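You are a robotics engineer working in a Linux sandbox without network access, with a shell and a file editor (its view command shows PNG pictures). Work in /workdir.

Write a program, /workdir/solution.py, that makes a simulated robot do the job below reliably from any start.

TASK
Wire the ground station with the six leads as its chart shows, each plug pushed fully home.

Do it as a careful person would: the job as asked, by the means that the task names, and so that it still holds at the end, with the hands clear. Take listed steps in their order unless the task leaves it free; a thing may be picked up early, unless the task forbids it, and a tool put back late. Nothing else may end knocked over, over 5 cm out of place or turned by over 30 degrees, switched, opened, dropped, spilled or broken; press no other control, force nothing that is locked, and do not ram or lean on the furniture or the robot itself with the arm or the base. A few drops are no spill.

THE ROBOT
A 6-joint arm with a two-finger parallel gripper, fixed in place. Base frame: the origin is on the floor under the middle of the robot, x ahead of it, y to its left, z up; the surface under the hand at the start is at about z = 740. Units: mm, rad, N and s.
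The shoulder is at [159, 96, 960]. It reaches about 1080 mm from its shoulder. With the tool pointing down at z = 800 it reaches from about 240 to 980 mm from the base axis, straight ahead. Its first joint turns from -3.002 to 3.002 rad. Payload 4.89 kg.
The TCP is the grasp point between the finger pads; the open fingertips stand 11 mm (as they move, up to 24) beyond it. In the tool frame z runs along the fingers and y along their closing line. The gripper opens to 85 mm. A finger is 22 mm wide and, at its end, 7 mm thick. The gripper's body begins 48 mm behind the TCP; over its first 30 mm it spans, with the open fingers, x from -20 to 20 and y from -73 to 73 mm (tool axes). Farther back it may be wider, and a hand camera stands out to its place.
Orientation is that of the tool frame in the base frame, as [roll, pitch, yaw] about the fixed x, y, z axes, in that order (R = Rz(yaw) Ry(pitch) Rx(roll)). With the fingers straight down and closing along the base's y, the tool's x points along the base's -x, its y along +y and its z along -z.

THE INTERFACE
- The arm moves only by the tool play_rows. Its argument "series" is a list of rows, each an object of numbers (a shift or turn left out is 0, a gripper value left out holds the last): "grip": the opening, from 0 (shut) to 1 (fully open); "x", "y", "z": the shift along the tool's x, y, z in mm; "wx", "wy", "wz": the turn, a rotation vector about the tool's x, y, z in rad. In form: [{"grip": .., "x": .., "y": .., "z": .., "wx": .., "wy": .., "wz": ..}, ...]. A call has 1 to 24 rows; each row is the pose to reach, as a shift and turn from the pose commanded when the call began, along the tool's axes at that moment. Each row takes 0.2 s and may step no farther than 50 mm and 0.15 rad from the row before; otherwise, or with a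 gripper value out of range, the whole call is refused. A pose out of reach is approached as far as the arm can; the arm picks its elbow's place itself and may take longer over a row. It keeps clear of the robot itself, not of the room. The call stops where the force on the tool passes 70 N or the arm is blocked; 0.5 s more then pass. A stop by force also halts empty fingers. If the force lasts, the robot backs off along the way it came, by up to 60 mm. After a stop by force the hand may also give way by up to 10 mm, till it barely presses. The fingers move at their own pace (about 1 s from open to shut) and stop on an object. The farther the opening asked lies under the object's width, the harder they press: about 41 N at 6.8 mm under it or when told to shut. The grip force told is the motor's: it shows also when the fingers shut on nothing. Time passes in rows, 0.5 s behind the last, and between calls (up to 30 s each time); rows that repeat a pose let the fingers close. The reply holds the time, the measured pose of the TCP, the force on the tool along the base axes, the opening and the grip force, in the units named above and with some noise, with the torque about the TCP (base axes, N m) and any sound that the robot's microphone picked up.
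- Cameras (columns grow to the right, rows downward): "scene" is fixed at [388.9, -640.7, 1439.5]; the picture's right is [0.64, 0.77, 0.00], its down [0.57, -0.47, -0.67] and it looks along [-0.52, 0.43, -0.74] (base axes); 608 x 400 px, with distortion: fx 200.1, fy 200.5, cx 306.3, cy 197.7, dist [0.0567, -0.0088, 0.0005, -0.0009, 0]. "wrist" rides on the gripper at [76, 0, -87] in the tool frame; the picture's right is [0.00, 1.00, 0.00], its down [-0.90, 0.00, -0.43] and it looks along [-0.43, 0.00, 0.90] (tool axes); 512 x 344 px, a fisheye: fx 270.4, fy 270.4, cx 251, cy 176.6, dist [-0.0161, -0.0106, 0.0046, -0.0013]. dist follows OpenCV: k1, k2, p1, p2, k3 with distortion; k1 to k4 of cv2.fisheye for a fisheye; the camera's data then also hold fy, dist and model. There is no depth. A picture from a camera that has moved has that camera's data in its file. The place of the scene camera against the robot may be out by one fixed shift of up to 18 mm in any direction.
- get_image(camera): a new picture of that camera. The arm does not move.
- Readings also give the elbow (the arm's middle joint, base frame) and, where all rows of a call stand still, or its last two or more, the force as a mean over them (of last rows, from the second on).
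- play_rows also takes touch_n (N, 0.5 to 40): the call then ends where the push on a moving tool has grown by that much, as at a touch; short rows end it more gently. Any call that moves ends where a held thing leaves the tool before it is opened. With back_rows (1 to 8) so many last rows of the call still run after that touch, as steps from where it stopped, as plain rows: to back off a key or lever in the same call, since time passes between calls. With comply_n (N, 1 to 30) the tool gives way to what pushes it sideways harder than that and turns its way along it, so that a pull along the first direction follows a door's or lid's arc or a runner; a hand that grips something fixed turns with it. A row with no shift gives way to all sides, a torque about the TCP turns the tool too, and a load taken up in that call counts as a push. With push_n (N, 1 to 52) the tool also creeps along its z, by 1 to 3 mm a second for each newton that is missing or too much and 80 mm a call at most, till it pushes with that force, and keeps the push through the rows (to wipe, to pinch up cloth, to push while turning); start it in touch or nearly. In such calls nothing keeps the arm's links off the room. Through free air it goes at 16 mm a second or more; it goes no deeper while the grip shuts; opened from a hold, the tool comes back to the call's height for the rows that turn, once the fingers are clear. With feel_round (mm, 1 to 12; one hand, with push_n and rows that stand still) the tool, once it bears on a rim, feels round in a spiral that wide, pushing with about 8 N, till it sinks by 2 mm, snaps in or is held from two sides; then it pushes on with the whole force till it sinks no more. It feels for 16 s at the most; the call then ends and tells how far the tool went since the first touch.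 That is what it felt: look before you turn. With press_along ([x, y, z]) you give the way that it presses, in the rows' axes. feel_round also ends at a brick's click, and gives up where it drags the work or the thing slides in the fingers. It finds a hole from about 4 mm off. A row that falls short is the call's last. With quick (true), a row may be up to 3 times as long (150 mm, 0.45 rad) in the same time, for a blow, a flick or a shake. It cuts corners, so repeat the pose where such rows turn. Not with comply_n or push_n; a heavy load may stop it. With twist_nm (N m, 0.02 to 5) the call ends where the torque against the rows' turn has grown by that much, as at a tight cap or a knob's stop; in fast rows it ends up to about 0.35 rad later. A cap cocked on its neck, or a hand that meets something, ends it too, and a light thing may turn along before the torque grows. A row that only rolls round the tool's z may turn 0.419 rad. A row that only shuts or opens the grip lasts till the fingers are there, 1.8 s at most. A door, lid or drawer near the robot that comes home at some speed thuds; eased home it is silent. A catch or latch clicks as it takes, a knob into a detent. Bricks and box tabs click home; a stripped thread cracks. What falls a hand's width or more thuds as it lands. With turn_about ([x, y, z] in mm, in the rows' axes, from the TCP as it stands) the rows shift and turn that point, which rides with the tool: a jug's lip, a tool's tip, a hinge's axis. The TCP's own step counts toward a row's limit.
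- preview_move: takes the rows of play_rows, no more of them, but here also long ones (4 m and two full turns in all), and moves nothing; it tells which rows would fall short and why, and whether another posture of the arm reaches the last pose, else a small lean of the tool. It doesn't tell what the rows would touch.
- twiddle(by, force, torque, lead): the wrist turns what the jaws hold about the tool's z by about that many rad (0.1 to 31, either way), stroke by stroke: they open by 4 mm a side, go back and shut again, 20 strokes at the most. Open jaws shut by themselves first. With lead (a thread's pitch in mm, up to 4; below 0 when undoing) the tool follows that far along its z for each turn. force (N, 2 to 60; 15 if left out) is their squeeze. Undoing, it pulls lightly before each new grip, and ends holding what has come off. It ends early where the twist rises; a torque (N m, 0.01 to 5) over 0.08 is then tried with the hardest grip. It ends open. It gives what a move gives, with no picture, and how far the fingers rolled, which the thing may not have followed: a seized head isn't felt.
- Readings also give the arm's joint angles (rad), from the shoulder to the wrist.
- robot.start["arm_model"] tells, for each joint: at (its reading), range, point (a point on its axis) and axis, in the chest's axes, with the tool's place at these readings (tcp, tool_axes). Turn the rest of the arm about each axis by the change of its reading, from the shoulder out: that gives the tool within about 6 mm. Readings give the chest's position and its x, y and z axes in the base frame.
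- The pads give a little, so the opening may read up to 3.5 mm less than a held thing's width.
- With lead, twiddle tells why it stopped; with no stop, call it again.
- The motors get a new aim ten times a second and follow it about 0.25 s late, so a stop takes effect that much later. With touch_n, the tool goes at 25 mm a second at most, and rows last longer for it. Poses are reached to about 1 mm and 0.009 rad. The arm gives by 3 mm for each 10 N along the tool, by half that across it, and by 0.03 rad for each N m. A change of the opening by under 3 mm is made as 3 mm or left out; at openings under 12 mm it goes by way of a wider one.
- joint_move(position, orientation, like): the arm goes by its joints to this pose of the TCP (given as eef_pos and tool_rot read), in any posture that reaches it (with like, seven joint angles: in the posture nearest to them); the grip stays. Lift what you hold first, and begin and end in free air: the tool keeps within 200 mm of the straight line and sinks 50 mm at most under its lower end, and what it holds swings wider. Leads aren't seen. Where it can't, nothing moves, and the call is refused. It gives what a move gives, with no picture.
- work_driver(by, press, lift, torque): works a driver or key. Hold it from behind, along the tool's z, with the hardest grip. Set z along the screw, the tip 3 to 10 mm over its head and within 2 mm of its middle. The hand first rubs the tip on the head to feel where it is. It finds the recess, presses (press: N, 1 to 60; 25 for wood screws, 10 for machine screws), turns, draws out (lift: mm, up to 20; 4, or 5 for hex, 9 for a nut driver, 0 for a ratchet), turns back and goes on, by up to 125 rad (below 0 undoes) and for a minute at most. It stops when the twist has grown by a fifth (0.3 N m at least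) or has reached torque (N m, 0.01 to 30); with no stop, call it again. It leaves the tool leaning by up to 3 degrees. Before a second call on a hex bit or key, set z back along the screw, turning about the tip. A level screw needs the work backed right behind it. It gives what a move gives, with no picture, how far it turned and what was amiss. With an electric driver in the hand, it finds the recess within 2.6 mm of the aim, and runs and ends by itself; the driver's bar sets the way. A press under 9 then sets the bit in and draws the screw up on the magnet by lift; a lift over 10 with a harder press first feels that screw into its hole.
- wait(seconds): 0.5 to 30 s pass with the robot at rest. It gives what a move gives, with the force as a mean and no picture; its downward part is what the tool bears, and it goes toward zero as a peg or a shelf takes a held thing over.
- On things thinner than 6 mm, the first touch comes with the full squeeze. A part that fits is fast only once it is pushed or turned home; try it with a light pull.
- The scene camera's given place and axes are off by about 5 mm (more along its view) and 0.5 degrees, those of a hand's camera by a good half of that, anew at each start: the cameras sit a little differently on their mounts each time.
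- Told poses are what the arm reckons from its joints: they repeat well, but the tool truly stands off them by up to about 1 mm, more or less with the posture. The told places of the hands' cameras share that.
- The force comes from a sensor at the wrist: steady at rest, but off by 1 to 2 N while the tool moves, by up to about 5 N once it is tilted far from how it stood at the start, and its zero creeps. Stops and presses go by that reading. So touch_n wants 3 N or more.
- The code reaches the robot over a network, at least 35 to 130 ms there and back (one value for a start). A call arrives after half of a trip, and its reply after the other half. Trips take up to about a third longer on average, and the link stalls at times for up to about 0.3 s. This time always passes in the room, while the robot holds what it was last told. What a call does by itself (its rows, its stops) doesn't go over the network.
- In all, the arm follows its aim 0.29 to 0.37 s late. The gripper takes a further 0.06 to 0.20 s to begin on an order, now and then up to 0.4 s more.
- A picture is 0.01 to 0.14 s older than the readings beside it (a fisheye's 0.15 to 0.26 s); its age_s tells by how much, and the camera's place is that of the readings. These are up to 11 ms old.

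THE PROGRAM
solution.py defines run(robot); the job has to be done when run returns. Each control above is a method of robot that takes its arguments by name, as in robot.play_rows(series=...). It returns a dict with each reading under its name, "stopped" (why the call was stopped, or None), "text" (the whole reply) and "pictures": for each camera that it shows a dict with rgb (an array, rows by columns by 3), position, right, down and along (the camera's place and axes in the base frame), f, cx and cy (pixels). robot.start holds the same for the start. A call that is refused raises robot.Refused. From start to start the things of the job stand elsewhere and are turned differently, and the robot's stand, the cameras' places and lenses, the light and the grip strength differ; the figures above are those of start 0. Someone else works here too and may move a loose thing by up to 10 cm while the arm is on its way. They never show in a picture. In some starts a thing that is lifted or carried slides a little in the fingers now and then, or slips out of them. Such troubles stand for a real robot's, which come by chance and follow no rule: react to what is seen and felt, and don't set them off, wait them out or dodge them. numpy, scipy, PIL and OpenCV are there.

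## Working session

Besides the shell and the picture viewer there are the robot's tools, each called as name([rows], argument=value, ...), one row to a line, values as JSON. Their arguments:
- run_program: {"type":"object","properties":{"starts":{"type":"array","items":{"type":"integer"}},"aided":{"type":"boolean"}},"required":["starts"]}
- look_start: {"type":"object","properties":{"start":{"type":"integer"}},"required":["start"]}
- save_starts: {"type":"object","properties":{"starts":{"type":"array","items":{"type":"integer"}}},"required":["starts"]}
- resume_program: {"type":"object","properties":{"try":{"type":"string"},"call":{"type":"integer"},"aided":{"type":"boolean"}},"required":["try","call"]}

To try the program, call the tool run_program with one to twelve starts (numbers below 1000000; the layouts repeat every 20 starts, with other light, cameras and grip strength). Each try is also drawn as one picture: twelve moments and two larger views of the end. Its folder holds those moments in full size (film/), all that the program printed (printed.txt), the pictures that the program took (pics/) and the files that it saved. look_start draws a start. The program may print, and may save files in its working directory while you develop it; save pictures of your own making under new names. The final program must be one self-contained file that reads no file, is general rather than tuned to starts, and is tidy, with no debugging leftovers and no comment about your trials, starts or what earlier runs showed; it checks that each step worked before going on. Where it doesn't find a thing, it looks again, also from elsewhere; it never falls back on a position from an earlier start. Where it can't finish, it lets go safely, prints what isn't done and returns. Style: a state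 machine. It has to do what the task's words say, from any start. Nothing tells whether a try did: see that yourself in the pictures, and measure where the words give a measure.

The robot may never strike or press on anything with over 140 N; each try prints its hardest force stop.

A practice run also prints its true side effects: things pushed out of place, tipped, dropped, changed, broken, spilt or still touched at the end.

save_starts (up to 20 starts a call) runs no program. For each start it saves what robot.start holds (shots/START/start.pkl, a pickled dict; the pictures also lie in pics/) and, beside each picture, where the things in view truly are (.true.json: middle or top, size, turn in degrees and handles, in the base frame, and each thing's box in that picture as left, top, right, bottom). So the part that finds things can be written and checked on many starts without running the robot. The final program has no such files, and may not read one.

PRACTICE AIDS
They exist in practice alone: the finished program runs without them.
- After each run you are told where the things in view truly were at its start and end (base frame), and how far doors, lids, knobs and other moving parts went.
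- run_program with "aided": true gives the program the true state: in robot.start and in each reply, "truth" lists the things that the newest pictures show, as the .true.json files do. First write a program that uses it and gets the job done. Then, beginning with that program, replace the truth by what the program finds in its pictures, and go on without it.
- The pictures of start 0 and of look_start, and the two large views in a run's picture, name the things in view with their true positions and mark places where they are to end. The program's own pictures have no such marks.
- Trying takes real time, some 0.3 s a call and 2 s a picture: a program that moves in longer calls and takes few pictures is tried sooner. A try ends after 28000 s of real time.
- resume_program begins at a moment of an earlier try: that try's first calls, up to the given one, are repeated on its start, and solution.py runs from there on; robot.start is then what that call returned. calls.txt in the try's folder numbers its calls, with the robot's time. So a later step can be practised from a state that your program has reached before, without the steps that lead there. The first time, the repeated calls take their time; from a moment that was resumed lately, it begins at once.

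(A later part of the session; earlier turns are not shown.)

```bash
cd /workdir && cat src/p3_plugs*
```

```text
# ---------------------------------------------------------------- finding the plugs

SHADE = {RED: 0.4, YELLOW: 1.3, BLUE: 0.6}  # a plug's shaded sides show less colour, so it looks this much higher


@dataclass
class Plug:
    """The middle of a plug's body and its axes: toward the pin, across the width, across the thickness."""
    kind: str
    pos: np.ndarray
    rot: np.ndarray
    match: float = 0.0

    @property
    def axis(self):
        return self.rot[:, 0]

    def along(self, distance):
        return self.pos + self.axis * distance

    def __repr__(self):  # DEV
        return "%s(%.1f %.1f %.1f h%.0f t%.0f r%.0f m%.2f)" % (self.kind[0], *self.pos, math.degrees(heading_of(self.axis)), math.degrees(math.asin(-self.axis[2])), math.degrees(math.atan(self.rot[2, 1] / self.rot[2, 2])), self.match)  # DEV


def plug_axes(heading, dip=0.0, roll=0.0):
    return turn(UP * heading) @ turn(Y * dip) @ turn(X * roll)


def unhidden(view):
    """1 where a picture shows the room, 0 on the fingers and in the lens's dark corners."""
    (pos, rot), opening = view.hand
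    mask = np.zeros(view.rgb.shape[:2], np.uint8)
    cv2.circle(mask, view.centre.astype(int).tolist(), 268, 1, -1)
    for side in (-1, 1):
        rings = [np.array([[x * half, y * side, z] for x in (-1, 0, 1) for y in (inner - 1, outer + 1)])
                 for z, half, inner, outer in hand_sections(opening)]
        for pair in itertools.pairwise(rings):
            outline = view.project(np.vstack(pair) @ rot.T + pos).astype(np.int32)
            cv2.fillConvexPoly(mask, cv2.convexHull(outline), 0)
    return cv2.erode(mask, np.ones((7, 7), np.uint8)).astype(np.float32)


def colours(view):
    """For each kind of lead, how much of each pixel has its colour, judged against the wood."""
    if view.colours is None:
        rgb = cv2.GaussianBlur(view.rgb.astype(np.float32), (0, 0), 0.6)
        log = np.log(rgb + 12)
        a, b = log[..., 0] - log[..., 1], log[..., 1] - log[..., 2]
        wood = (rgb[..., 0] > 80) & (rgb[..., 0] < 245) & (a > 0.08) & (a < 0.34) & (b > 0.17) & (b < 0.45)
        a0, b0 = (np.median(a[wood]), np.median(b[wood])) if wood.sum() > 3000 else (0.2, 0.3)
        a, b = a - a0, b - b0
        lit = np.clip((rgb - 20) / 25, 0, 1)
        burnt = np.clip((rgb - 238) / 10, 0, 1)
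        green = cv2.dilate(np.minimum(-0.22 - a, b + 0.25).clip(0) * (1 - burnt[..., 0]), np.ones((5, 5), np.uint8))
        yellow = b - 1.5 * np.maximum(a, -0.16 * (1 - burnt[..., 0])) - 3 * green
        yellow = (yellow - 0.07) * (1 + burnt[..., 0])
        around = cv2.medianBlur(view.rgb, 41).astype(np.float32)
        shine = np.maximum((185 - rgb[..., 2]) / 25, (243 - around[..., 1]) / 8 * (around[..., 0] > 220) * (rgb[..., 2] < 240))
        yellow = np.maximum(yellow, 0.35 * np.clip((rgb[..., 1] - 248) / 4, 0, 1) * shine.clip(0, 1))
        signals = {RED: ((a - 0.5 * b.clip(0) - 0.1) * lit[..., 0], 0.25),
                   YELLOW: (yellow * lit[..., 0], 0.19),
                   BLUE: ((-a - b - 0.5) * lit[..., 2], 0.25)}
        view.colours = {}
        for kind, (signal, faint) in signals.items():
            peak = cv2.dilate(signal, np.ones((5, 5), np.uint8))
            view.colours[kind] = np.clip(signal / np.clip(peak, faint, 2.2 * faint), 0, 1).astype(np.float32)
        view.open = unhidden(view)
    return view.colours


def seen(views, kind, points):
    """Per view, the lead's colour at a 2-d array of points; NaN where the view doesn't show them."""
    values = [view.sample(colours(view)[kind], points) for view in views]
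    return np.array([np.where(view.sample(view.open, points) > 0.99, value, np.nan)
                     for view, value in zip(views, values)])


def outline_gap(kind, pos, rot, origins, rays):
    """By how much each ray misses the coloured part of a plug (below 0: it hits)."""
    r = rays @ rot
    o = (origins - pos) @ rot
    slant = np.abs(r)
    across = np.sqrt(np.maximum(1 - r * r, 1e-4))
    gaps = []
    body = np.array([BODY, WIDTH[kind] - 0.6, THICKNESS[kind] - 0.6]) / 2
    for middle, half, rounding in ((0, body - 2, 2), (-BODY / 2 - 2, (2, 0, 0), 3.4), (-BODY / 2 - 10, (7, 0, 0), 2.2)):
        reach = slant @ np.array([[0, half[2], half[1]], [half[2], 0, half[0]], [half[1], half[0], 0]])
        gap = (np.abs(np.cross(o - X * middle, r)) - reach) / across
        gaps.append(gap.max(1) - rounding)
    return np.min(gaps, 0)


class Outline:
    """The pixels round a place in several views, to which the outline of a plug is fitted."""

    def __init__(self, views, kind, place):
        self.kind, parts = kind, []
        for view in views:
            image, distance = colours(view)[kind], norm(place - view.pos)
            size = distance / view.focal[0]
            span = np.arange(-30 / size, 30 / size, max(1, round(0.9 / size))).round()
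            pixels = (view.project(place).round() + np.dstack(np.meshgrid(span, span))).reshape(-1, 2)
            pixels = pixels[np.all((pixels >= 0) & (pixels < image.shape[::-1]), 1)]
            column, row = pixels.astype(int).T
            keep = view.open[row, column] > 0
            shown = view.sample(view.open, grid(place, X, Y, (-7, 0, 7), (-7, 0, 7))).mean()
            if shown > 0.8 and distance < 520:
                n = keep.sum()
                parts.append((np.tile(view.pos, (n, 1)), view.ray(pixels[keep]), image[row, column][keep],
                              np.full(n, 0.25 + 0.4 * size), np.full(n, len(parts))))
        self.views = len(parts)
        if parts:
            self.origins, self.rays, self.values, self.blur, self.index = map(np.concatenate, zip(*parts))

    def gap(self, pos, rot, keep=slice(None)):
        return outline_gap(self.kind, pos, rot, self.origins[keep], self.rays[keep])

    def match(self, pos, rot, keep=slice(None)):
        """The colour inside the outline less that just outside it: 1 is a perfect match."""
        gap, values, index = self.gap(pos, rot, keep), self.values[keep], self.index[keep]
        inside, outside = (np.bincount(index, values * zone, self.views) / (np.bincount(index, zone, self.views) + 1)
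                           for zone in (gap < -0.4, (gap > 1) & (gap < 4.5)))
        return float(np.mean(np.sort(inside - outside)[self.views > 2:]))

    def fit(self, pos, rot, free=np.eye(6)):
        """Shift and turn a plug, in the ways that the rows of free allow, till its outline fits."""
        def place(x):
            x = x @ free
            return pos + x[:3], turn(x[3:] / 12) @ rot

        def errors(x):
            cover = 0.5 - 0.5 * np.tanh(self.gap(*place(x), keep) / (2 * blur))
            return np.r_[cover - self.values[keep], 0.1 * x]

        for reach, soft in ((8, 1.0), (4, 0.0)):
            keep = np.flatnonzero(self.gap(pos, rot) < reach)
            blur = self.blur[keep] + soft
            pos, rot = place(least_squares(errors, np.zeros(len(free)), loss="soft_l1", f_scale=0.3,
                                           ftol=1e-3, max_nfev=12).x)
        return Plug(self.kind, pos, rot, self.match(pos, rot))

    def search(self, place):
        """The plug that best explains the pixels, however it is turned."""
        rough = slice(None, None, 5)
        turns = [plug_axes(heading, dip) for dip in (-0.5, 0, 0.5, 1.0, 1.45)
                 for heading in np.arange(0, math.tau, math.tau / 16)]
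        rot = max(turns, key=lambda r: self.match(place, r, rough))
        best = self.fit(place, rot)
        others = [best.rot @ HALF_TURN, best.rot @ turn(X * (math.pi / 2 if self.kind == BLUE else math.pi / 4))]
        return max([best] + [self.fit(best.pos, r) for r in others], key=lambda plug: plug.match)


def thick_places(views, kind):
    """Points in space where several views show a patch of the colour that is thicker than a cord."""
    heights = np.arange(5.0, 120, 3)
    places = []
    for view in views:
        thick = cv2.distanceTransform((colours(view)[kind] * view.open > 0.5).astype(np.uint8), cv2.DIST_L2, 5)
        ridge = cv2.GaussianBlur(thick, (0, 0), 2.5)
        rows, columns = np.nonzero((ridge == cv2.dilate(ridge, np.ones((9, 9), np.uint8))) & (thick > 2))
        for row, column in zip(rows, columns):
            ray = view.ray(np.array([column, row], float))
            line = view.pos + ray * ((heights - view.pos[2]) / ray[2])[:, None]
            distance = norm(line[0] - view.pos)
            if ray[2] > -0.3 or distance > 520 or not 3.6 < thick[row, column] * distance / view.focal[0] < 15:
                continue
            patch = line[:, None] + np.array([[0, 0, 0], [3, 0, 0], [-3, 0, 0], [0, 3, 0], [0, -3, 0]])
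            others = np.ma.masked_invalid(seen([v for v in views if v is not view], kind, patch).mean(2))
            scores = (others.mean(0) - 0.15 / np.maximum(others.count(0), 1)).filled(0) - heights * 0.002
            scores[~may_hold_plug(line)] = 0
            if scores.max() > 0.4:
                places.append((scores.max(), line[scores.argmax()]))
    return [place for _, place in sorted(places, key=lambda p: -p[0])]


def may_hold_plug(points):
    """Whether these points lie on the bench, outside the units and not right on a socket."""
    x, y, z = points.T
    in_unit = (x > UNIT_FRONT - 2) & (x < UNIT_BACK + 2) & (y > UNITS[-1][0]) & (y < UNITS[0][1]) & (z < SOCKET_Z + 2)
    behind = (x > 30) & (z > 60) | (x > 75) & (y > -560)
    return (x > -380) & (x < 200) & (y > -800) & (y < 130) & ~in_unit & ~behind


def settle(outline, plug):
    """Refit a plug that is all but flat on the table as lying there; else allow for its shaded sides."""
    on_edge = plug.kind == BLUE and abs(plug.rot[2, 1]) > 0.7
    height = (WIDTH if on_edge else THICKNESS)[plug.kind] / 2
    plug = Plug(plug.kind, plug.pos - UP * SHADE[plug.kind], plug.rot, plug.match)
    if plug.pos[2] > height + 1.8 or not -0.05 < plug.axis[2] < 0.14:
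        return plug
    rot = plug_axes(heading_of(plug.axis), 0, on_edge * math.pi / 2)
    flat = outline.fit(np.r_[plug.pos[:2], height], rot, np.eye(6)[[0, 1, 5]])
    return flat if flat.match > plug.match - 0.06 else plug


def overlap(a, b):
    return np.all(np.abs((a.pos - b.pos) @ b.rot) < (BODY - 2, 8, 14))


def find_plugs(views, kind, near=None):
    """The plugs of a kind that the views show, best match first."""
    plugs, tried = [], []
    for place in thick_places(views, kind):
        if near is not None and norm(place - near) > 45:
            continue
        if any(norm(place - plug.pos) < 15 for plug in plugs) or any(norm(place - p) < 6 for p in tried):
            continue
        tried.append(place)
        outline = Outline(views, kind, place)
        if outline.views < 2:
            continue
        plug = settle(outline, outline.search(place))
        if plug.match > 0.55 and plug.pos[2] > 0 and may_hold_plug(np.array([plug.along(-10), plug.along(10)])).all():
            plugs.append(plug)
    plugs.sort(key=lambda plug: -plug.match)
    return [plug for i, plug in enumerate(plugs) if not any(overlap(plug, other) for other in plugs[:i])]


def slide_of(view, plug, width):
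    """How far a held plug has slid toward its pin, by the two ends of its body; None if they aren't seen."""
    cell, across = 0.25, plug.rot[:, 2] * np.sign(plug.rot[:, 2] @ (view.pos - plug.pos))
    face = plug.pos + across * ((WIDTH[plug.kind] + THICKNESS[plug.kind] - width) / 2 - 0.7)
    span = np.arange(-30, 30.1, cell)
    strip = view.sample(view.rgb.astype(np.float32), grid(face, plug.axis, plug.rot[:, 1], span, np.linspace(-1.5, 1.5, 7)))
    falls = -ndimage.gaussian_filter1d(np.log(strip.mean(1) + 10), 0.75 / cell, axis=0, order=1) / cell
    length = round((BODY - 1) / cell)
    shoulder = (falls @ {RED: (1, -0.5, -0.5), YELLOW: (0.5, 0.5, -1), BLUE: (-1, 0, 1)}[plug.kind])[length:]
    rear = falls.mean(1)[:-length]
    best = np.argmax(np.sqrt(shoulder.clip(0)) + np.sqrt(rear.clip(0)))
    return span[best] + (BODY - 1) / 2 if shoulder[best] > 0.08 else None


def rise_of(views, name):
    """About how high a plug stands over its seat in that socket, or None if the socket is empty."""
    kind, upright = SOCKETS[name][1], plug_axes(math.pi, math.pi / 2)
    outline = Outline(views, kind, seat_of(name))
    if not outline.views:
        return 0.0
    if outline.match(seat_of(name), upright) < 0.36 and any(
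            find_ring(view, lab(view.rgb), name, 2) is not None for view in views):
        return None
    return outline.fit(seat_of(name), upright, np.eye(6)[2:3]).pos[2] - seat_of(name)[2] + 4 * (kind == BLUE)


# ---------------------------------------------------------------- following a cord

STRIDE = 6.0
BENDS = np.array([(0, 0)] + [(bend * math.cos(a), bend * math.sin(a)) for bend, n in ((0.13, 6), (0.33, 8))
                             for a in np.arange(n) * math.tau / n])


def follow_cord(views, plug, length):
    """Stride by stride, the likeliest courses of a plug's cord, best first, and how badly they fit."""
    paths, ways, costs = plug.along(-BODY / 2 - RELIEF)[None, None], -plug.axis[None], np.zeros(1)
    for _ in range(round(length / STRIDE)):
        side = np.cross(ways, (0.13, 0.21, 1))
        side /= np.linalg.norm(side, axis=1, keepdims=True)
        ways = ways[:, None] + BENDS @ np.stack([side, np.cross(ways, side)], 1)
        ways /= np.linalg.norm(ways, axis=2, keepdims=True)
        points = paths[:, None, -1] + ways * STRIDE
        shown = seen(views, plug.kind, points)
        support = (np.nansum(shown, 0) + 0.1) / (np.isfinite(shown).sum(0) + 0.6)
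        costs = (costs[:, None] + (1 - support) ** 2 + 2.5 * (BENDS ** 2).sum(1) + 9 * (points[..., 2] < 0)).ravel()
        order = np.argsort(costs)
        cells = np.dstack([points / 2.5, ways / 0.3]).reshape(-1, 6)[order].round().astype(int)
        keep = order[np.sort(np.unique(cells @ 211 ** np.arange(6), return_index=True)[1])[:400]]
        paths = np.concatenate([paths[keep // len(BENDS)], points.reshape(-1, 1, 3)[keep]], 1)
        ways, costs = ways.reshape(-1, 3)[keep], costs[keep]
        yield paths, costs / (paths.shape[1] - 1)


def cord_of(views, plug, others):
    """Where a plug's cord goes: (the other plug that it ends at or None, whether it starts along the table)."""
    flat = False
    for paths, costs in follow_cord(views, plug, CORD_LENGTH + 2 * STRIDE):
        length = (paths.shape[1] - 1) * STRIDE
        if length == 25 * STRIDE:
            flat = paths[0, :, 2].max() < 10 and costs[0] < 0.17
        for other in others if length > CORD_LENGTH - 2 * STRIDE else []:
            there = np.linalg.norm(paths[:, -1] - other.along(-BODY / 2 - RELIEF), axis=1) < 7
            if other is not plug and np.any(there & ((paths[:, -1] - paths[:, -2]) @ other.axis > 0.8 * STRIDE)):
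                return other, flat
    return None, flat
```

```bash
cd /workdir && cat src/p4_plan*
```

```text
# ---------------------------------------------------------------- planning

FIXTURES = [  # boxes (low corner, high corner) that the hand keeps out of
    ((-900, -1500, -100), (900, 900, 0)),                                  # table
    ((-38, -572, 0), (52, 38, 7)),                                         # board
    ((UNIT_FRONT, UNITS[-1][0], 0), (UNIT_BACK, UNITS[0][1], SOCKET_Z)),   # units
    ((40, -128, 0), (78, 10, 120)),                                        # aerials
    ((35, -560, 0), (72, -438, 118)),                                      # screen
    ((80, -540, 0), (400, 10, 100)),                                       # chart
    ((105, -540, 0), (400, 10, 200)),
    ((135, -540, 0), (400, 10, 300)),
    ((330, -1500, 0), (900, 900, 900)),                                    # wall
]
PICK_GAPS, RELEASE_GAP = (16.0, 8.0), 9.0  # how much wider than the plug the fingers open
TRAVEL_Z = 280.0  # above the loops of the leads
HANG_Z = 560.0    # a lead that is held this high hangs free, and any that lay across it has slid off
LIFT = 35.0


@functools.cache
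def hand_points(opening):
    """Points of the hand in the tool frame, each with the room that it needs."""
    points = []
    for near, far in itertools.pairwise(np.array(hand_sections(opening))):
        for z, x, inner, outer in np.linspace(near, far, 4, endpoint=False):
            room = 0.5 + min(5, 0.12 * (FINGER_END - z))
            points += [(x * a, y * b, z, room) for a in (-1, 0, 1) for b in (-1, 1)
                       for y in np.linspace(inner, outer, 2 if z > -15 else 4)]
    points += [(0, 0, z, 46) for z in range(-110, -220, -25)]
    points += [(0, 0, -242, 66), (82, 0, -100, 30), (55, 0, -112, 16)]
    points += [(-48, y, z, 14) for y in (-12, 12) for z in (-82, -108)]
    return np.array(points)


def clearance(points, room, boxes):
    low, high = boxes[:, 0, None], boxes[:, 1, None]
    outside = np.maximum(low - points, points - high)
    return (np.linalg.norm(outside.clip(0), axis=-1) + outside.max(-1).clip(None, 0)).min(0) - room


@dataclass
class Grasp:
    """A pose of the tool, the plug as it then sits in the tool frame, and the opening on it and before."""
    pose: tuple
    held: Plug
    width: float
    opening: float
    cost: float
    slack: float = 1.5

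    def explains(self, opening):
        return self.width - 2.5 < opening < self.width + self.slack


@dataclass
class Plan:
    """How a plug is taken and carried: to a socket, with the tool turned by lean, or to a spot on the table."""
    grasp: Grasp
    corners: list
    cost: float
    lean: float = None
    spot: Plug = None
    landing: np.ndarray = None  # where the lead's other plug comes to lie


def tool_for(held, pos, rot):
    """The tool's pose that puts the held plug at pos, turned by rot."""
    tool = rot @ held.rot.T
    return pos - tool @ held.pos, tool


def over_socket(held, name, lean, height):
    """The tool's pose, pointing toward the heading lean, with the pin's tip at that height over the socket."""
    return tool_for(held, seat_of(name) + UP * (height + PIN[held.kind]), plug_axes(lean + math.pi, math.pi / 2))


def approach_of(pose):
    """The way in to a grasp: a pose to look from, one just over the plug, and the grasp."""
    return [shifted(pose, UP * 20 - pose[1][:, 2] * 80), shifted(pose, UP * 12 - pose[1][:, 2] * 10), pose]


def withdrawal(pose):
    """The way out from a seated plug: back along the fingers, then toward the front."""
    first = shifted(pose, UP * 8 - pose[1][:, 2] * 40)
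    return [first, shifted(first, UP * 15 - X * 40)]


def make_grasp(plug, slope, skew=0.0, roll=0.0, gap=PICK_GAPS[0], camera_ahead=True, floor=0.0):
    """Fingers at that slope to the plug, from behind it; the plug turns by skew and roll as they shut."""
    dip = math.asin(np.clip(-plug.axis[2], -1, 1))
    rot = plug_axes(heading_of(plug.axis), dip) @ turn(UP * skew) @ turn(X * roll)
    on_edge = plug.kind == BLUE and abs(plug.rot[:, 1] @ rot[:, 2]) > 0.6
    width, height = (THICKNESS[BLUE], WIDTH[BLUE]) if on_edge else (WIDTH[plug.kind], THICKNESS[plug.kind])
    tool = rot @ turn(Y * (slope - math.pi / 2)) @ np.diag([1.0, -1, -1])
    side = 1 if slope < math.pi / 2 else -1
    back = side * min(2.5 + 2 * FINGER_HALF * math.sin(slope) - BODY / 2, 11)
    pos = plug.pos - rot[:, 0] * back - rot[:, 2] * max(height / 2, 6) - tool @ [-side * FINGER_HALF, 0, FINGER_END]
    lowest = (pos[2] + tool[2, 2] * FINGER_END - abs(tool[2, 0]) * FINGER_HALF
              - abs(tool[2, 1]) * ((width + gap) / 2 + 7))
    pos = pos + rot[:, 2] * max(0, floor + 1 - lowest) / max(rot[2, 2], 0.5)
    if not camera_ahead:
        tool = tool @ HALF_TURN
    held = Plug(plug.kind, (plug.pos - pos) @ tool, tool.T @ rot)
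    depth = (plug.pos - pos - tool @ [-side * FINGER_HALF * (1 if camera_ahead else -1), 0, FINGER_END]) @ rot[:, 2]
    return Grasp((pos, tool), held, width, width + gap, 0.7 * max(0, 4 - depth) + 20 * (depth < -2.5))


class Planner:
    """Chooses grasps and paths that keep the hand and wrist clear of the station."""

    def __init__(self, arm, plugged, views, plugs):
        self.arm, self.kin, self.views, self.plugs = arm, arm.kin, views, plugs
        standing = [(socket_at(name) - (7, 8, 0), socket_at(name) + (7, 8, BODY + RELIEF)) for name in plugged]
        self.boxes = np.array(FIXTURES + standing, float)

    def hand_fits(self, poses, opening):
        hand = hand_points(opening)
        return all(clearance(hand[:, :3] @ rot.T + pos, hand[:, 3], self.boxes).min() >= 0 for pos, rot in poses)

    def arm_fits(self, poses):
        """Whether the joints can follow the poses, with the wrist clear."""
        q = self.kin.solve(*poses[0])
        for pose in poses:
            q = q if q is None else self.kin.follow(q, *pose)
            if not self.kin.allows(q) or clearance(self.kin.forward(q)[2][3:5], 62, self.boxes).min() < 0:
                return False
        return True

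    def allows(self, grasp, corners):
        """Whether the plug can be fetched and carried through the corners, as the robot itself judges too."""
        way_in = approach_of(grasp.pose)
        path = self.kin.through([grasp.pose] + corners, 25)
        if path is None or not self.hand_fits(path[2::2], grasp.width) or not self.arm_fits(way_in + path[::2]):
            return False
        travel = self.kin.through([self.arm.aim] + self.arm.overhead(way_in[0]))
        return travel is not None and self.arm.reaches(travel[::6] + way_in * 3 + path[::2] + path[-1:])

    def clutter(self, points):
        """How much of these points on the table is covered by leads."""
        return float(sum(np.ma.masked_invalid(seen(self.views, kind, points)).min(0).filled(0).mean()
                         for kind in PAINT))

    def cords_beside(self, middle, heading, half_length, width, opening):
        """How much of the table is covered by leads where the fingertips come down and shut."""
        side = np.arange(width / 2 + 3, opening / 2 + 9, 1.5)
        return self.clutter(grid(np.r_[middle[:2], CORD / 2], toward(heading), toward(heading + math.pi / 2),
                                 np.arange(-half_length, half_length + 1, 2.0), np.r_[-side, side]))

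    def meets_plug(self, grasp, plug):
        """Whether the fingers would meet another plug as they come down or shut."""
        pos, rot = grasp.pose
        points = np.array([(x, side * y, FINGER_END - up) for up in range(0, 21, 5) for x in np.linspace(-11, 11, 5)
                           for y in np.linspace(grasp.width / 2 + 1, grasp.opening / 2 + 7 + up / 5, 5)
                           for side in (-1, 1)]) @ rot.T + pos
        for other in self.plugs:
            if other.match > 0.62 and 8 < norm(other.pos - plug.pos) and norm(other.pos - pos) < 80:
                half = np.array([BODY, WIDTH[other.kind], THICKNESS[other.kind]]) / 2
                boxes = np.array([(-half, half), ((-half[0] - RELIEF, -3, -3), (half[0] + PIN[other.kind], 3, 3))])
                if clearance((points - other.pos) @ other.rot, 0.5, boxes).min() < 0:
                    return True
        return False

    def grasps(self, plug, slopes, sides, chance):
        """The grasps with room for the hand, about the best first. Chance varies them from try to try."""
        @functools.cache
        def clutter(skew, from_front, gap):
            heading = heading_of(plug.axis) + skew
            middle = plug.pos + toward(heading) * (7 if from_front else -7)
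            return self.cords_beside(middle, heading, 8, WIDTH[plug.kind], WIDTH[plug.kind] + gap)

        options = [(abs(slope - slopes[0]) * 4 + abs(skew) * 5 + abs(roll) * 7 + (PICK_GAPS[0] - gap) / 5
                    + 12 * clutter(skew, slope > math.pi / 2, gap) + chance(), slope, skew, roll, gap, ahead)
                   for slope in slopes for skew in (0, 0.07, -0.07, 0.15, -0.15, 0.3, -0.3)
                   for roll in (0, 0.15, -0.15, 0.35, -0.35) for gap in PICK_GAPS for ahead in sides]
        for cost, slope, skew, roll, gap, ahead in sorted(options):
            over_cords = clutter(skew, slope > math.pi / 2, gap) > 0.04
            for floor in (CORD - 0.7, 7, SOCKET_Z) if over_cords else (0, CORD, 7, SOCKET_Z):
                grasp = make_grasp(plug, slope, skew, roll, gap, ahead, floor)
                if grasp.cost < 20 and self.hand_fits(approach_of(grasp.pose)[::-1], grasp.opening):
                    if not self.meets_plug(grasp, plug) and self.arm_fits(approach_of(grasp.pose)):
                        grasp.cost += cost
                        yield grasp
                    break

    def cord_grasps(self, plug, chance):
        """The grasps on the cord behind a plug, with the fingers straight down."""
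        *_, (paths, _) = follow_cord(self.views, plug, 130)
        for i in range(2, len(paths[0]) - 2):
            point, heading = paths[0, i], heading_of(paths[0, i - 2] - paths[0, i + 2])
            pos = np.r_[point[:2], max(point[2] - 9, 0.7) + FINGER_END]
            cost = 5 + i / 5 + 30 * self.cords_beside(point, heading, 11, CORD, CORD + 10)
            for tool in (tool_frame(heading, 0), tool_frame(heading + math.pi, 0)):
                held = Plug(plug.kind, (plug.pos - pos) @ tool, tool.T @ plug_axes(heading_of(plug.axis)))
                grasp = Grasp((pos, tool), held, CORD, CORD + 10, cost + chance(), slack=4)
                way_in = approach_of(grasp.pose)
                if self.hand_fits(way_in, grasp.opening) and not self.meets_plug(grasp, plug) and self.arm_fits(way_in):
                    yield grasp

    def leans(self, grasp, name):
        """The headings, best first, from which the hand can push the plug into the socket and get away."""
        if grasp.held.kind != BLUE:
            leans = (0, 0.2, -0.2, 0.4, -0.4, 0.7, -0.7)
        elif grasp.width == WIDTH[BLUE]:
            leans = (0,)
        else:
            leans = np.array([-1, 1]) * way_along(name) * math.pi / 2
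        for lean in leans:
            down = [over_socket(grasp.held, name, lean, height) for height in (12, -PIN[grasp.held.kind])]
            down += withdrawal(down[-1])
            if self.hand_fits(down, grasp.width + RELEASE_GAP) and self.arm_fits(down):
                yield lean

    def way_to_socket(self, held, name, lean):
        """The last corners of every carry: in from the front, which pushes the loops of other leads back."""
        hover = over_socket(held, name, lean, 12)
        return [shifted(hover, UP * 14 - X * 55), hover]

    def landing(self, plug, name):
        """Where near a socket the free plug of a hanging lead can be let down clear of other leads."""
        others = sorted((other for other in self.plugs if norm(other.pos - plug.pos) > 8),
                        key=lambda other: norm(other.pos - plug.pos) + 500 * (other.kind != plug.kind))[1:]
        lines = np.array([other.along(d) for other in others for d in range(20, -180, -20)] + [UP * 999])

        def cost(place):
            gaps = np.linalg.norm(lines - place, axis=1)
            return np.exp(-(gaps / 45) ** 2).sum() + ((place[1] - middle) / 70) ** 2 + max(0, place[1] + 90) / 10
        middle = SOCKETS[name][0] - 55 * way_along(name)
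        return min((np.array([-150, middle + shift, 6]) for shift in range(-100, 101, 10)), key=cost)

    def hangs(self, start, name, landing):
        """Ways to lift a whole lead till it hangs, and to let it down with its free plug at the landing."""
        way = way_along(name)
        y = landing[1] + 55 * way
        for x, tilt, z in ((-180, 0.6, HANG_Z), (-165, 0.35, HANG_Z), (-135, 0.2, HANG_Z - 50)):
            top = self.kin.raised(start, np.array([np.clip(start[0][0], -190, x + 15), min(start[0][1], -40), z]))
            rot = tool_frame(self.kin.bearing(np.array([x, y, 0])), tilt)
            yield [top, (np.array([x, y, z]), rot @ turn(UP * 1.6 * way)),
                   (np.array([x + 15, y, 210]), rot @ turn(UP * 1.2 * way))]

    def swings(self, start, name, lean):
        """Ways to turn the free plug of a lead upright, within the reach of its cord."""
        y = (start[0][1] + SOCKETS[name][0]) / 2
        for x, tilt in ((-125, 0.5), (-100, 0.25)):
            yield [(np.array([x, y, 115]), tool_frame(lean * 0.7, tilt))]

    def direct(self, plug, name, anchored, chance):
        """The plan to take a plug to its socket at one go, or None. anchored: its other end is in."""
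        tried, landing = 0, None if anchored else self.landing(plug, name)
        for grasp in itertools.islice(self.grasps(plug, np.radians([54, 49, 58, 44, 38, 32]), (True,), chance), 60):
            lifted = shifted(grasp.pose, UP * LIFT)
            for lean in itertools.islice(self.leans(grasp, name), 2):
                for way in self.swings(lifted, name, lean) if anchored else self.hangs(lifted, name, landing):
                    corners = [lifted] + way + self.way_to_socket(grasp.held, name, lean)
                    if self.allows(grasp, corners):
                        return Plan(grasp, corners, grasp.cost + 0.3 * lean ** 2, lean=lean, landing=landing)
                    tried += 1
            if tried > 40:
                break
        return None

    def spots(self, plug, anchor):
        """Free places on the table, best first, from which a plug can be taken to a socket."""
        spots = []
        for x, dy, heading in itertools.product((-110, -145, -180), range(-120, 121, 30), np.arange(-8, 8) * math.pi / 8):
            y = np.clip((plug.pos if anchor is None else anchor)[1] + dy, -640, -30)
            spot = Plug(plug.kind, np.array([x, y, THICKNESS[plug.kind] / 2]), plug_axes(heading))
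            cost = norm(spot.pos - plug.pos) / 80 + abs(wrap(heading - heading_of(plug.axis)))
            if anchor is not None:
                away = (spot.pos - anchor) * (1, 1, 0)
                cost += abs(norm(away) - 190) / 25 + 2.5 * abs(wrap(heading - heading_of(away)))
            if norm(spot.pos - plug.pos) > 30 or spot.axis @ plug.axis < 0.8:
                spots.append((cost, spot))

        def crowding(spot):
            points = grid(spot.pos * (1, 1, 0.4), spot.axis, spot.rot[:, 1], np.arange(-40, 30, 3.0), np.arange(-24, 25, 3.0))
            return 15 * self.clutter(points)
        spots = sorted(spots, key=lambda s: s[0])[:60]
        return [spot for _, spot in sorted(spots, key=lambda s: s[0] + crowding(s[1]))]

    def way_to_spot(self, held, start, spot):
        """Corners from start over to where the held plug lies just above the spot."""
        pos, rot = tool_for(held, spot.pos, spot.rot)
        lowest = pos[2] + rot[2, 2] * FINGER_END - abs(rot[2, 0]) * FINGER_HALF
        end = (pos + UP * max(1.5, 2 - lowest), rot)
        return [shifted(start, UP * LIFT), shifted(end, UP * max(LIFT, start[0][2] - end[0][2])), end]

    def restage(self, plug, anchor, chance):
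        """The plan to lay a plug down where it is easier to take, or None."""
        slopes = np.radians([80, 65, 52, 100, 115, 130, 40])
        grasps = list(itertools.islice(self.grasps(plug, slopes, (True, False), chance), 8))
        grasps += sorted(self.cord_grasps(plug, chance), key=lambda grasp: grasp.cost)[:4]
        grasps.sort(key=lambda grasp: grasp.cost)
        for spot in self.spots(plug, anchor)[:25 * bool(grasps)]:
            again = make_grasp(spot, 0.9)
            if self.hand_fits(approach_of(again.pose), 30) and self.allows(again, [shifted(again.pose, UP * LIFT)]):
                for grasp in grasps:
                    corners = self.way_to_spot(grasp.held, grasp.pose, spot)
                    if self.allows(grasp, corners):
                        return Plan(grasp, corners, grasp.cost + 8, spot=spot)
        return None
```

```bash
cd /workdir && cat src/p5_job*
```

```text
# ---------------------------------------------------------------- the job

TRIES = 16  # for each link
STOPS = 12  # blocked moves in all
RIM_FORCE, BIND_FORCE, SEAT_FORCE, MOST_FORCE = 9.5, 18.0, 20.0, 26.0
HOME = 1.8  # a plug that has snapped in reads less than this over its seat, unless something lies under it
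PROBES = [(0, 0), (-1.5, 0), (1.5, 0), (0, -1.4), (0, 1.4), (-3, 0), (3, 0),
          (-1.5, -1.4), (1.5, 1.4), (-1.5, 1.4), (1.5, -1.4), (-4.5, 0), (4.5, 0)]


class Job:
    """The state machine: each state is a method that returns the next state, or None at the end."""

    def __init__(self, robot):
        self.robot, self.arm = robot, Arm(robot)
        self.random = np.random.default_rng(0)
        self.tries = dict.fromkeys(CHART, 0)
        self.searches = self.stops = 0
        self.plugged = {}       # for each socket that has its plug, the plan that brought it there
        self.rises = {}         # how high each of those plugs last seemed to stand
        self.offsets = []       # how far from the aim the sockets were felt to be
        self.views, self.close_views = [], []
        self.doubts = 0         # rounds since a plug last went in
        self.attempts = []      # the places of the plugs that were tried in those rounds
        self.before = []        # where the other leads' plugs lay when the lead in work was taken
        self.expected = None    # where its free plug should lie
        self.socket = self.plug = self.planner = self.plan = self.held = None
        self.saved = 0  # DEV

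    def log(self, *a):  # DEV
        print("%.0f" % self.arm.reply["time"], *a, file=open("log.txt", "a"))  # DEV

    def save(self, tag, views, **more):  # DEV
        self.saved += 1  # DEV
        pickle.dump(([{k: x for k, x in v.__dict__.items() if k not in ("colours", "open")} for v in views], set(self.plugged), more), open("v%03d_%s.pkl" % (self.saved, tag), "wb"))  # DEV

    def scene(self):  # DEV
        self.scenes = getattr(self, "scenes", 0) + 1  # DEV
        self.robot.get_image(camera="scene")  # DEV
        return self.scenes  # DEV

    def run(self):
        state = self.locate
        while state:
            try:
                state = state()
            except (Blocked, self.robot.Refused) as reason:
                self.log("BLOCKED in", state.__name__, str(reason)[:60], self.arm.pose[0].round(), self.arm.force.round(), self.arm.opening, "scene", self.scene())  # DEV
                self.stops += 1
                state = self.back_off if self.stops <= STOPS + 2 else self.report

    # ---- finding things

    def locate(self):
        """Find the station from above, first where the scene camera suggests, then all round."""
        arm = self.arm
        arm.use_frame(np.zeros(3), np.eye(3))
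        bearing = heading_of(self.robot.start["eef_pos"])
        scene = View(self.robot.start["pictures"]["scene"], arm.frame)
        score, modem, heading = find_station(scene, toward(bearing) * 550)
        places = [modem - toward(heading + math.pi / 2) * 260] if score > 0.4 else []
        places += [toward(bearing + change) * 750 for change in (0, 0.5, -0.5, 1.0, -1.0)]
        for place in places[self.searches:]:
            self.searches += 1
            side = heading_of(place)
            over = toward(side) * np.clip(norm(place[:2]) - 20, 560, 700) + UP * (TABLE_Z + 410)
            if arm.go([(over, tool_frame(side, -0.15))], FULL_OPENING):
                score, modem, heading = find_station(arm.view(), place)
                if score > 0.5:
                    arm.use_frame(*station_frame(modem, heading))
                    return self.calibrate
        return self.report

    def calibrate(self):
        """Look at the sockets from many sides, to fix both the station and the camera's mount."""
        pictures = []
        for y, tilts, roll, distance in CALIBRATION:
            poses = (look_pose(np.array([0, y, SOCKET_Z]), tool_frame(0, tilt) @ turn(UP * roll), distance)
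                     for tilt in tilts)
            if any(self.arm.go([pose], 0) for pose in poses):
                pictures.append(self.arm.picture())
        result = calibrate(pictures, self.arm.frame) if len(pictures) > 2 else None
        if result is None:
            return self.locate
        frame, self.arm.mount = result
        self.arm.use_frame(*frame)
        self.log("calib", len(pictures), "base", self.arm.kin.points[0].round())  # DEV
        return self.survey

    def survey(self):
        """Look over the table from end to end; after a round in vain, from other places."""
        arm = self.arm
        shift = self.random.uniform((-70, -55), (30, 55)) * (self.doubts > 0)
        self.views, self.close_views = self.close_views, []
        for i in range(7)[::1 if arm.pose[0][1] > -300 else -1]:
            x, tilt = ((-100, 0.06), (-140, -0.3))[i % 2]
            target = np.r_[shift + (x, 30 - 110 * i), 0]
            poses = (look_pose(target, tool_frame(0, tilt + more), 385) for more in (0, 0.15, -0.15, 0.35))
            if any(arm.go(arm.overhead(pose), FULL_OPENING) for pose in poses):
                self.views.append(arm.view())
        self.save("survey", self.views)  # DEV
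        self.log("survey", self.saved, "n", len(self.views), "scene", self.scene())  # DEV
        return self.inspect

    def inspect(self):
        """See whether the plugs that were put in are still there. A pop tells that one has come loose."""
        rises = {name: rise_of(self.views, name) for name in self.plugged}
        gone = [name for name in rises if rises[name] is None]
        for name in gone:
            self.log("PULLED", name)  # DEV
            del self.plugged[name], rises[name]
            self.before, self.expected = [], None
        growth = {name: rise - self.rises.get(name, 0) for name, rise in rises.items()}
        self.log("  seats", *["%.1f" % rises[name] for name in SOCKETS if name in rises], "/", self.arm.pops)  # DEV
        popped, self.arm.pops, self.rises = self.arm.pops > len(gone), 0, rises
        if popped and growth and max(growth.values()) > 2:
            self.socket = max(growth, key=growth.get)
            return self.retake
        return self.choose

    def free_ends(self, plugs, anchor):
        """The plugs that may belong to the lead whose other end is in that socket, each with its doubt."""
        def doubt(plug):
            partner, flat = cord_of(self.views, plug, plugs)
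            stayed = any(norm(plug.pos - old.pos) < 8 and plug.axis @ old.axis > 0.95 for old in self.before)
            astray = 0 if self.expected is None else min(norm(plug.pos - self.expected), 160) / 40
            return (10 * (partner is not None) + 3 * flat + 4.5 * stayed + astray + 20 * max(0, 0.76 - plug.match)
                    + 2 * (plug.pos[2] > 60) + max(0, norm(plug.pos - socket_at(anchor)) - 260) / 15)
        ends = sorted(((doubt(plug), plug) for plug in plugs), key=lambda end: end[0])
        self.log("  ends", *["%s %.1f" % end[::-1] for end in ends[:3]], "off", None if self.expected is None or not ends else (ends[0][1].pos - self.expected).round())  # DEV
        return [end for end in ends if end[0] < min(8.5, ends[0][0] + 1.5)]

    def choose(self):
        """Pick the next socket and a plug for it: a lead that is half in comes first."""
        todo = [link for link in CHART if not self.plugged.keys() >= set(link) and self.tries[link] < TRIES]
        if not todo:
            return self.finish
        link = max(todo, key=lambda link: len(self.plugged.keys() & link) - self.tries[link] // 8 / 2)
        self.tries[link] += 1
        self.doubts += 1
        self.socket, other = link[::-1] if link[0] in self.plugged else link
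        anchored, kind = other in self.plugged, SOCKETS[self.socket][1]
        if anchored and self.doubts % 5 == 0:
            self.socket = other
            return self.retake
        loose = [plug for k in PAINT for plug in find_plugs(self.views, k)
                 if all(norm(plug.pos - seat_of(name)) > 16 for name in self.plugged)]
        plugs = [plug for plug in loose if plug.kind == kind]
        if anchored:
            ends = self.free_ends(plugs, other)
        else:
            count = sum(SOCKETS[name][1] == kind and name not in self.plugged for name in SOCKETS)
            ends = [(norm(plug.pos - socket_at(self.socket)) / 80 + 25 * max(0, 0.78 - plug.match), plug)
                    for plug in plugs[:count]]
        self.planner = Planner(self.arm, self.plugged, self.views, loose)
        best = self.best_plan(ends, socket_at(other) if anchored else None)
        if best is None:
            self.log("NO PLAN", self.socket, ends, plugs)  # DEV
            return self.survey
        self.plug, self.plan = best
        self.attempts.append(self.plug.pos)
        if anchored:
            self.expected = self.plug.pos
        else:
            partner = cord_of(self.views, self.plug, plugs)[0]
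            self.before = [plug for plug in plugs if plug is not self.plug and plug is not partner]
            self.expected = self.plan.landing
        self.log("->", self.socket, self.plug, "spot", self.plan.spot, "held", self.plan.grasp.held, "w", self.plan.grasp.width, self.plan.grasp.opening, "cost %.1f" % self.plan.cost, "lean", self.plan.lean, [c[0].round().tolist() for c in self.plan.corners[2:3]])  # DEV
        return self.approach

    def best_plan(self, ends, anchor):
        """One of the plugs and the plan for it, or None. What has failed before is less and less liked."""
        def chance():
            return self.random.uniform(0, min(self.doubts - 1, 3) * 1.5)

        def failures(plug):
            return sum(norm(plug.pos - place) < 10 for place in self.attempts)
        options = []
        for cost, plug in sorted(ends, key=lambda end: end[0] + 2 * failures(end[1]))[:4]:
            if not options or cost < min(option[0] for option in options):
                plan = self.planner.direct(plug, self.socket, anchor is not None, chance)
                if plan is not None:
                    options.append((cost + plan.cost + 4 * failures(plug), plug, plan))
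        for cost, plug in sorted(ends, key=lambda end: end[0] + 2 * failures(end[1]))[:2]:
            if all(option[0] > cost + 9 for option in options):
                plan = self.planner.restage(plug, anchor, chance)
                if plan is not None:
                    options.append((cost + plan.cost + failures(plug), plug, plan))
        return min(options, key=lambda option: option[0])[1:] if options else None

    # ---- taking a plug

    def approach(self):
        """Look at the plug from close by and follow it if it lies a little off."""
        arm, plug, grasp = self.arm, self.plug, self.plan.grasp
        look = approach_of(grasp.pose)[0]
        if not arm.go(arm.overhead(look), max(grasp.opening, 28)):
            self.log("NO WAY")  # DEV
            return self.survey
        views = [arm.view()]
        for side in (40, -40):
            pose = shifted(look, look[1][:, 1] * side + UP * 10)
            if self.planner.hand_fits([pose], 28) and arm.go([pose]):
                views.append(arm.view())
                break
        self.save("near", views, plug=plug.__dict__)  # DEV
        outline = Outline(views, plug.kind, plug.pos)
        now = outline.fit(plug.pos, plug.rot, np.eye(6)[[0, 1, 5]]) if outline.views else plug
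        if now.match < min(0.65, plug.match - 0.05) or norm(now.pos - plug.pos) > 5 or now.axis @ plug.axis < 0.97:
            self.log("MOVED", self.saved, now)  # DEV
            self.close_views = views
            return self.survey
        outline = Outline(views + self.views, plug.kind, now.pos)
        now = settle(outline, outline.fit(now.pos, now.rot))
        self.log("  near", self.saved, outline.views, now, (now.pos - plug.pos).round(1))  # DEV
        change = turn(swing(plug.axis, now.axis)) if grasp.width > CORD else np.eye(3)
        grasp.pose = (now.pos + change @ (grasp.pose[0] - plug.pos), change @ grasp.pose[1])
        if grasp.width > CORD and plug.kind != BLUE and np.abs(grasp.pose[1][:, 1] @ now.rot[:, 1:]).min() > 0.42:
            grasp.slack = 5.2  # it lies on an edge, so the fingers may find it across its corners
        self.plug = now
        return self.grip

    def grip(self):
        """Lower the fingers round the plug and shut them; the opening tells whether they have it alone."""
        arm, grasp = self.arm, self.plan.grasp
        look, over, pose = approach_of(grasp.pose)
        arm.move(between(arm.aim, look, 25) + between(look, over, 20), grasp.opening)
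        stopped = arm.play(between(arm.aim, pose, 4) + [pose] * 2, touch_n=6)
        self.log("  down", bool(stopped), arm.force.round(1), (arm.pose[0] - pose[0]).round(1))  # DEV
        if norm(arm.pose[0] - pose[0]) > 5:
            self.log("SHORT")  # DEV
            return self.let_go
        arm.ease(UP * bool(stopped))
        for _ in range(2):
            arm.move([arm.aim], 0, rest=1)
            self.log("  shut", arm.opening, arm.force.round(1), (arm.pose[0] - pose[0]).round(1))  # DEV
            if grasp.explains(arm.opening):
                pos, rot = arm.pose
                self.held = Plug(self.plug.kind, (self.plug.pos - pos) @ rot * (1, 0, 1), grasp.held.rot)
                return self.carry
            if arm.opening < grasp.width:
                break
            arm.move([arm.aim], grasp.opening, rest=0)
            arm.move([shifted(arm.aim, UP * 2.5)], rest=1)
        self.save("miss", [arm.view()])  # DEV
        self.log("MISS", self.saved)  # DEV
        return self.let_go

    def retake(self):
        """Draw a plug out of its socket, to put it in afresh; a lead that is then free is laid out anew."""
        arm, name = self.arm, self.socket
        self.plan = self.plugged[name]
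        grasp, lean = self.plan.grasp, self.plan.lean
        self.planner = Planner(arm, self.plugged.keys() - {name}, self.views, [])
        pose = shifted(over_socket(grasp.held, name, lean, 1.5 - PIN[grasp.held.kind]), self.offset())
        first, second = withdrawal(pose)
        self.log("RETAKE", name)  # DEV
        if not arm.go(arm.overhead(second), grasp.width + RELEASE_GAP):
            return self.choose
        arm.move(between(arm.aim, first, 15) + between(first, pose, 6), touch_n=10)
        arm.move([arm.aim], 0, rest=1)
        if not grasp.explains(arm.opening):
            return self.release
        del self.plugged[name]
        self.held = Plug(grasp.held.kind, grasp.held.pos, grasp.held.rot)
        arm.ease(UP * (PIN[self.held.kind] + 12), 3)
        arm.pops = 0
        if other_end(name) not in self.plugged:
            way_in = self.planner.way_to_socket(self.held, name, lean)
            self.expected = self.plan.landing if self.plan.landing is not None else self.planner.landing(self.held, name)
            any(arm.go(way_in[:1] + way + way_in, step=25) for way in self.planner.hangs(way_in[0], name, self.expected))
        return self.insert if self.check_hold() else self.put_down

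    def held_now(self):
        pos, rot = self.arm.pose
        return Plug(self.held.kind, pos + rot @ self.held.pos, rot @ self.held.rot)

    def check_hold(self):
        """Measure how far the plug has slid along itself in the fingers. Tells whether it still sits well."""
        view, grasp = self.arm.view(), self.plan.grasp
        self.save("held", [view], held=self.held.__dict__, name=self.socket)  # DEV
        slide = slide_of(view, self.held_now(), grasp.width)
        self.log("   held", self.saved, self.arm.opening, "slide", slide)  # DEV
        if slide is None or not grasp.explains(self.arm.opening):
            return False
        self.held.pos = self.held.along(slide)
        return -4.5 < (self.held.pos - grasp.held.pos) @ self.held.axis < 7

    def carry(self):
        arm, plan = self.arm, self.plan
        arm.move(between(arm.aim, shifted(arm.aim, UP * LIFT), 9), rest=1)
        if plan.spot is not None:
            return self.let_go if self.lay(plan.spot, plan.grasp.pose) else self.put_down
        if not self.check_hold():
            self.log("SLID")  # DEV
            return self.put_down
        if not arm.go(plan.corners[1:-2] + self.planner.way_to_socket(self.held, self.socket, plan.lean), step=25):
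            self.log("NO CARRY")  # DEV
            return self.put_down
        self.log("  carried", arm.opening, arm.force.round(1), "scene", self.scene())  # DEV
        return self.insert if self.check_hold() else self.put_down

    # ---- plugging in

    def offset(self):
        return np.median(self.offsets, 0) if self.offsets else np.zeros(3)

    def height(self):
        """How far the held plug stands above its seat."""
        return self.held_now().pos[2] - seat_of(self.socket)[2]

    def rock(self):
        """Keep up the push and rock a plug that binds about its pin."""
        arm = self.arm
        pos, rot = arm.aim
        pivot = pos + rot @ self.held.along(BODY / 2 + PIN[self.held.kind] - 4)
        tilts = [turn(toward(angle) * 0.055) for angle in np.arange(2, 14) * math.tau / 8]
        arm.play([(pivot + tilt @ (pos - pivot), tilt @ rot) for tilt in tilts] + [arm.aim] * 2)

    def press(self, start):
        """Push down from that pose in steps, giving way sideways. Tells whether the plug snapped in."""
        arm = self.arm
        arm.move(between(arm.aim, start, 6), rest=1)
        rest, snapped, rocks = arm.force, False, 0
        profile = []  # DEV
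        for _ in range(24):
            force, entered = arm.force - rest, self.height() < PIN[self.held.kind] - 1.7
            if entered and not snapped and rocks < 3 and force[2] > BIND_FORCE + 3 * rocks:
                rocks += 1
                self.rock()
                profile.append("rock")  # DEV
            elif force[2] > (SEAT_FORCE if snapped else MOST_FORCE if entered else RIM_FORCE):
                break
            else:
                give = np.clip(force * 0.25, -0.8, 0.8) * (1, 1, 0)
                upright = turn(turn_vector(start[1] @ arm.pose[1].T) * 0.7 * (force[2] > 5))
                arm.play([(arm.aim[0] + give - UP * 2.5, upright @ arm.aim[1])] * 2)
            snapped |= arm.heard("snap")
            profile.append("%.1f/%.0f%s" % (self.height(), (arm.force - rest)[2], "S" if arm.reply.get("heard") else ""))  # DEV
        self.log("  push", *profile, (self.held_now().pos - seat_of(self.socket))[:2].round(1), force[:2].round(1))  # DEV
        return snapped

    def sweep(self, way):
        """Wipe a cord off the socket with the pin of the held plug."""
        poses = [shifted(over_socket(self.held, self.socket, self.plan.lean, height), X * way * x)
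                 for x, height in ((-12, 12), (-12, 0.8), (9, 0.5), (32, -0.5), (32, 14), (0, 14))]
        for pose in poses:
            self.arm.play(between(self.arm.aim, pose, 4) + [pose], touch_n=4)
        self.log("  SWEEP")  # DEV

    def insert(self):
        """Push the plug home. Where it meets the rim, try all round; where a cord is in the way, wipe it off."""
        arm, lean, pin = self.arm, self.plan.lean, PIN[self.held.kind]
        probes, sweeps, pops = list(PROBES), [-1, 1, -1], arm.pops
        while probes:
            start = shifted(over_socket(self.held, self.socket, lean, 3), self.offset() + plug_axes(lean) @ (*probes[0], 0))
            snapped = self.press(start)
            arm.ease(np.zeros(3))
            height = self.height()
            self.log("  eased %.1f" % height, arm.force.round(1))  # DEV
            if snapped and height < HOME:
                self.offsets.append((self.held_now().pos - seat_of(self.socket)) * (1, 1, 0))
                self.plugged[self.socket] = self.plan
                self.held, self.doubts, self.attempts = None, 0, []
                return self.release
            self.log("RIM" if height > pin - 1.7 else "SHORT" if snapped else "NO SNAP", "%.1f" % height)  # DEV
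            arm.ease(UP * (pin + 6 - height), 3)
            arm.pops = min(arm.pops, pops)
            if height < pin - 1.7 and not self.check_hold():
                break
            if sweeps and (snapped or height < 3.5 or height > pin + 2.3):
                self.sweep(sweeps.pop(0))
            else:
                probes.pop(0)
        arm.move(between(arm.aim, self.planner.way_to_socket(self.held, self.socket, lean)[0], 10))
        return self.put_down

    def release(self):
        arm = self.arm
        arm.move([arm.aim], max(self.plan.grasp.width + RELEASE_GAP, arm.opening + 7), rest=1)
        first, second = withdrawal(arm.aim)
        arm.move(between(arm.aim, first, 10) + between(first, second, 15))
        return self.survey

    # ---- recovering

    def lay(self, spot, start):
        """Bring the held plug down on the spot till it touches; tells whether the arm can get there."""
        arm = self.arm
        up, over, end = self.planner.way_to_spot(self.held, start, spot)
        corners = [up, over, shifted(end, UP * 20)]
        if not self.planner.hand_fits([over, end], 30) or not arm.go(corners, step=25):
            return False
        arm.play(between(arm.aim, end, 4) + [end], touch_n=5)
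        self.expected = spot.pos
        return True

    def put_down(self):
        """Lay the held plug on the table."""
        other = other_end(self.socket)
        spots = self.planner.spots(self.held_now(), socket_at(other) if other in self.plugged else None)
        self.log("PUT DOWN")  # DEV
        any(self.lay(spot, self.arm.pose) for spot in spots[:30])
        return self.let_go

    def let_go(self):
        arm = self.arm
        self.held = None
        arm.ease(np.zeros(3))
        arm.move([arm.aim], max(self.plan.grasp.opening, arm.opening + 4), rest=1)
        arm.move(between(arm.aim, shifted(arm.aim, UP * 40 - arm.aim[1][:, 2] * 30), 15), rest=0)
        return self.survey

    def back_off(self):
        """After a stop: rise a little with a plug that is still held, or else draw the hand back."""
        arm = self.arm
        if self.held is not None and arm.opening > 1 and self.stops <= STOPS:
            arm.ease(UP * 20)
            arm.aim = arm.pose
            return self.put_down
        self.held, self.expected = None, None
        arm.play([arm.aim] * 4, max(arm.opening, 25))
        arm.ease(UP * 30 - arm.aim[1][:, 2] * 30, 15)
        arm.aim = arm.pose
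        if self.stops > STOPS:
            return self.finish
        return self.survey if arm.mount.any() else self.locate

    def finish(self):
        """Leave the hand above the work."""
        if self.arm.pose[0][2] < TRAVEL_Z - 30:
            self.arm.go(self.arm.overhead(self.arm.aim)[:1])
        return self.report

    def report(self):
        missing = [name for name in SOCKETS if name not in self.plugged]
        print("Not plugged in: " + ", ".join(missing) if missing else "All six leads are plugged in.")
        return None


def run(robot):
    Job(robot).run()
```

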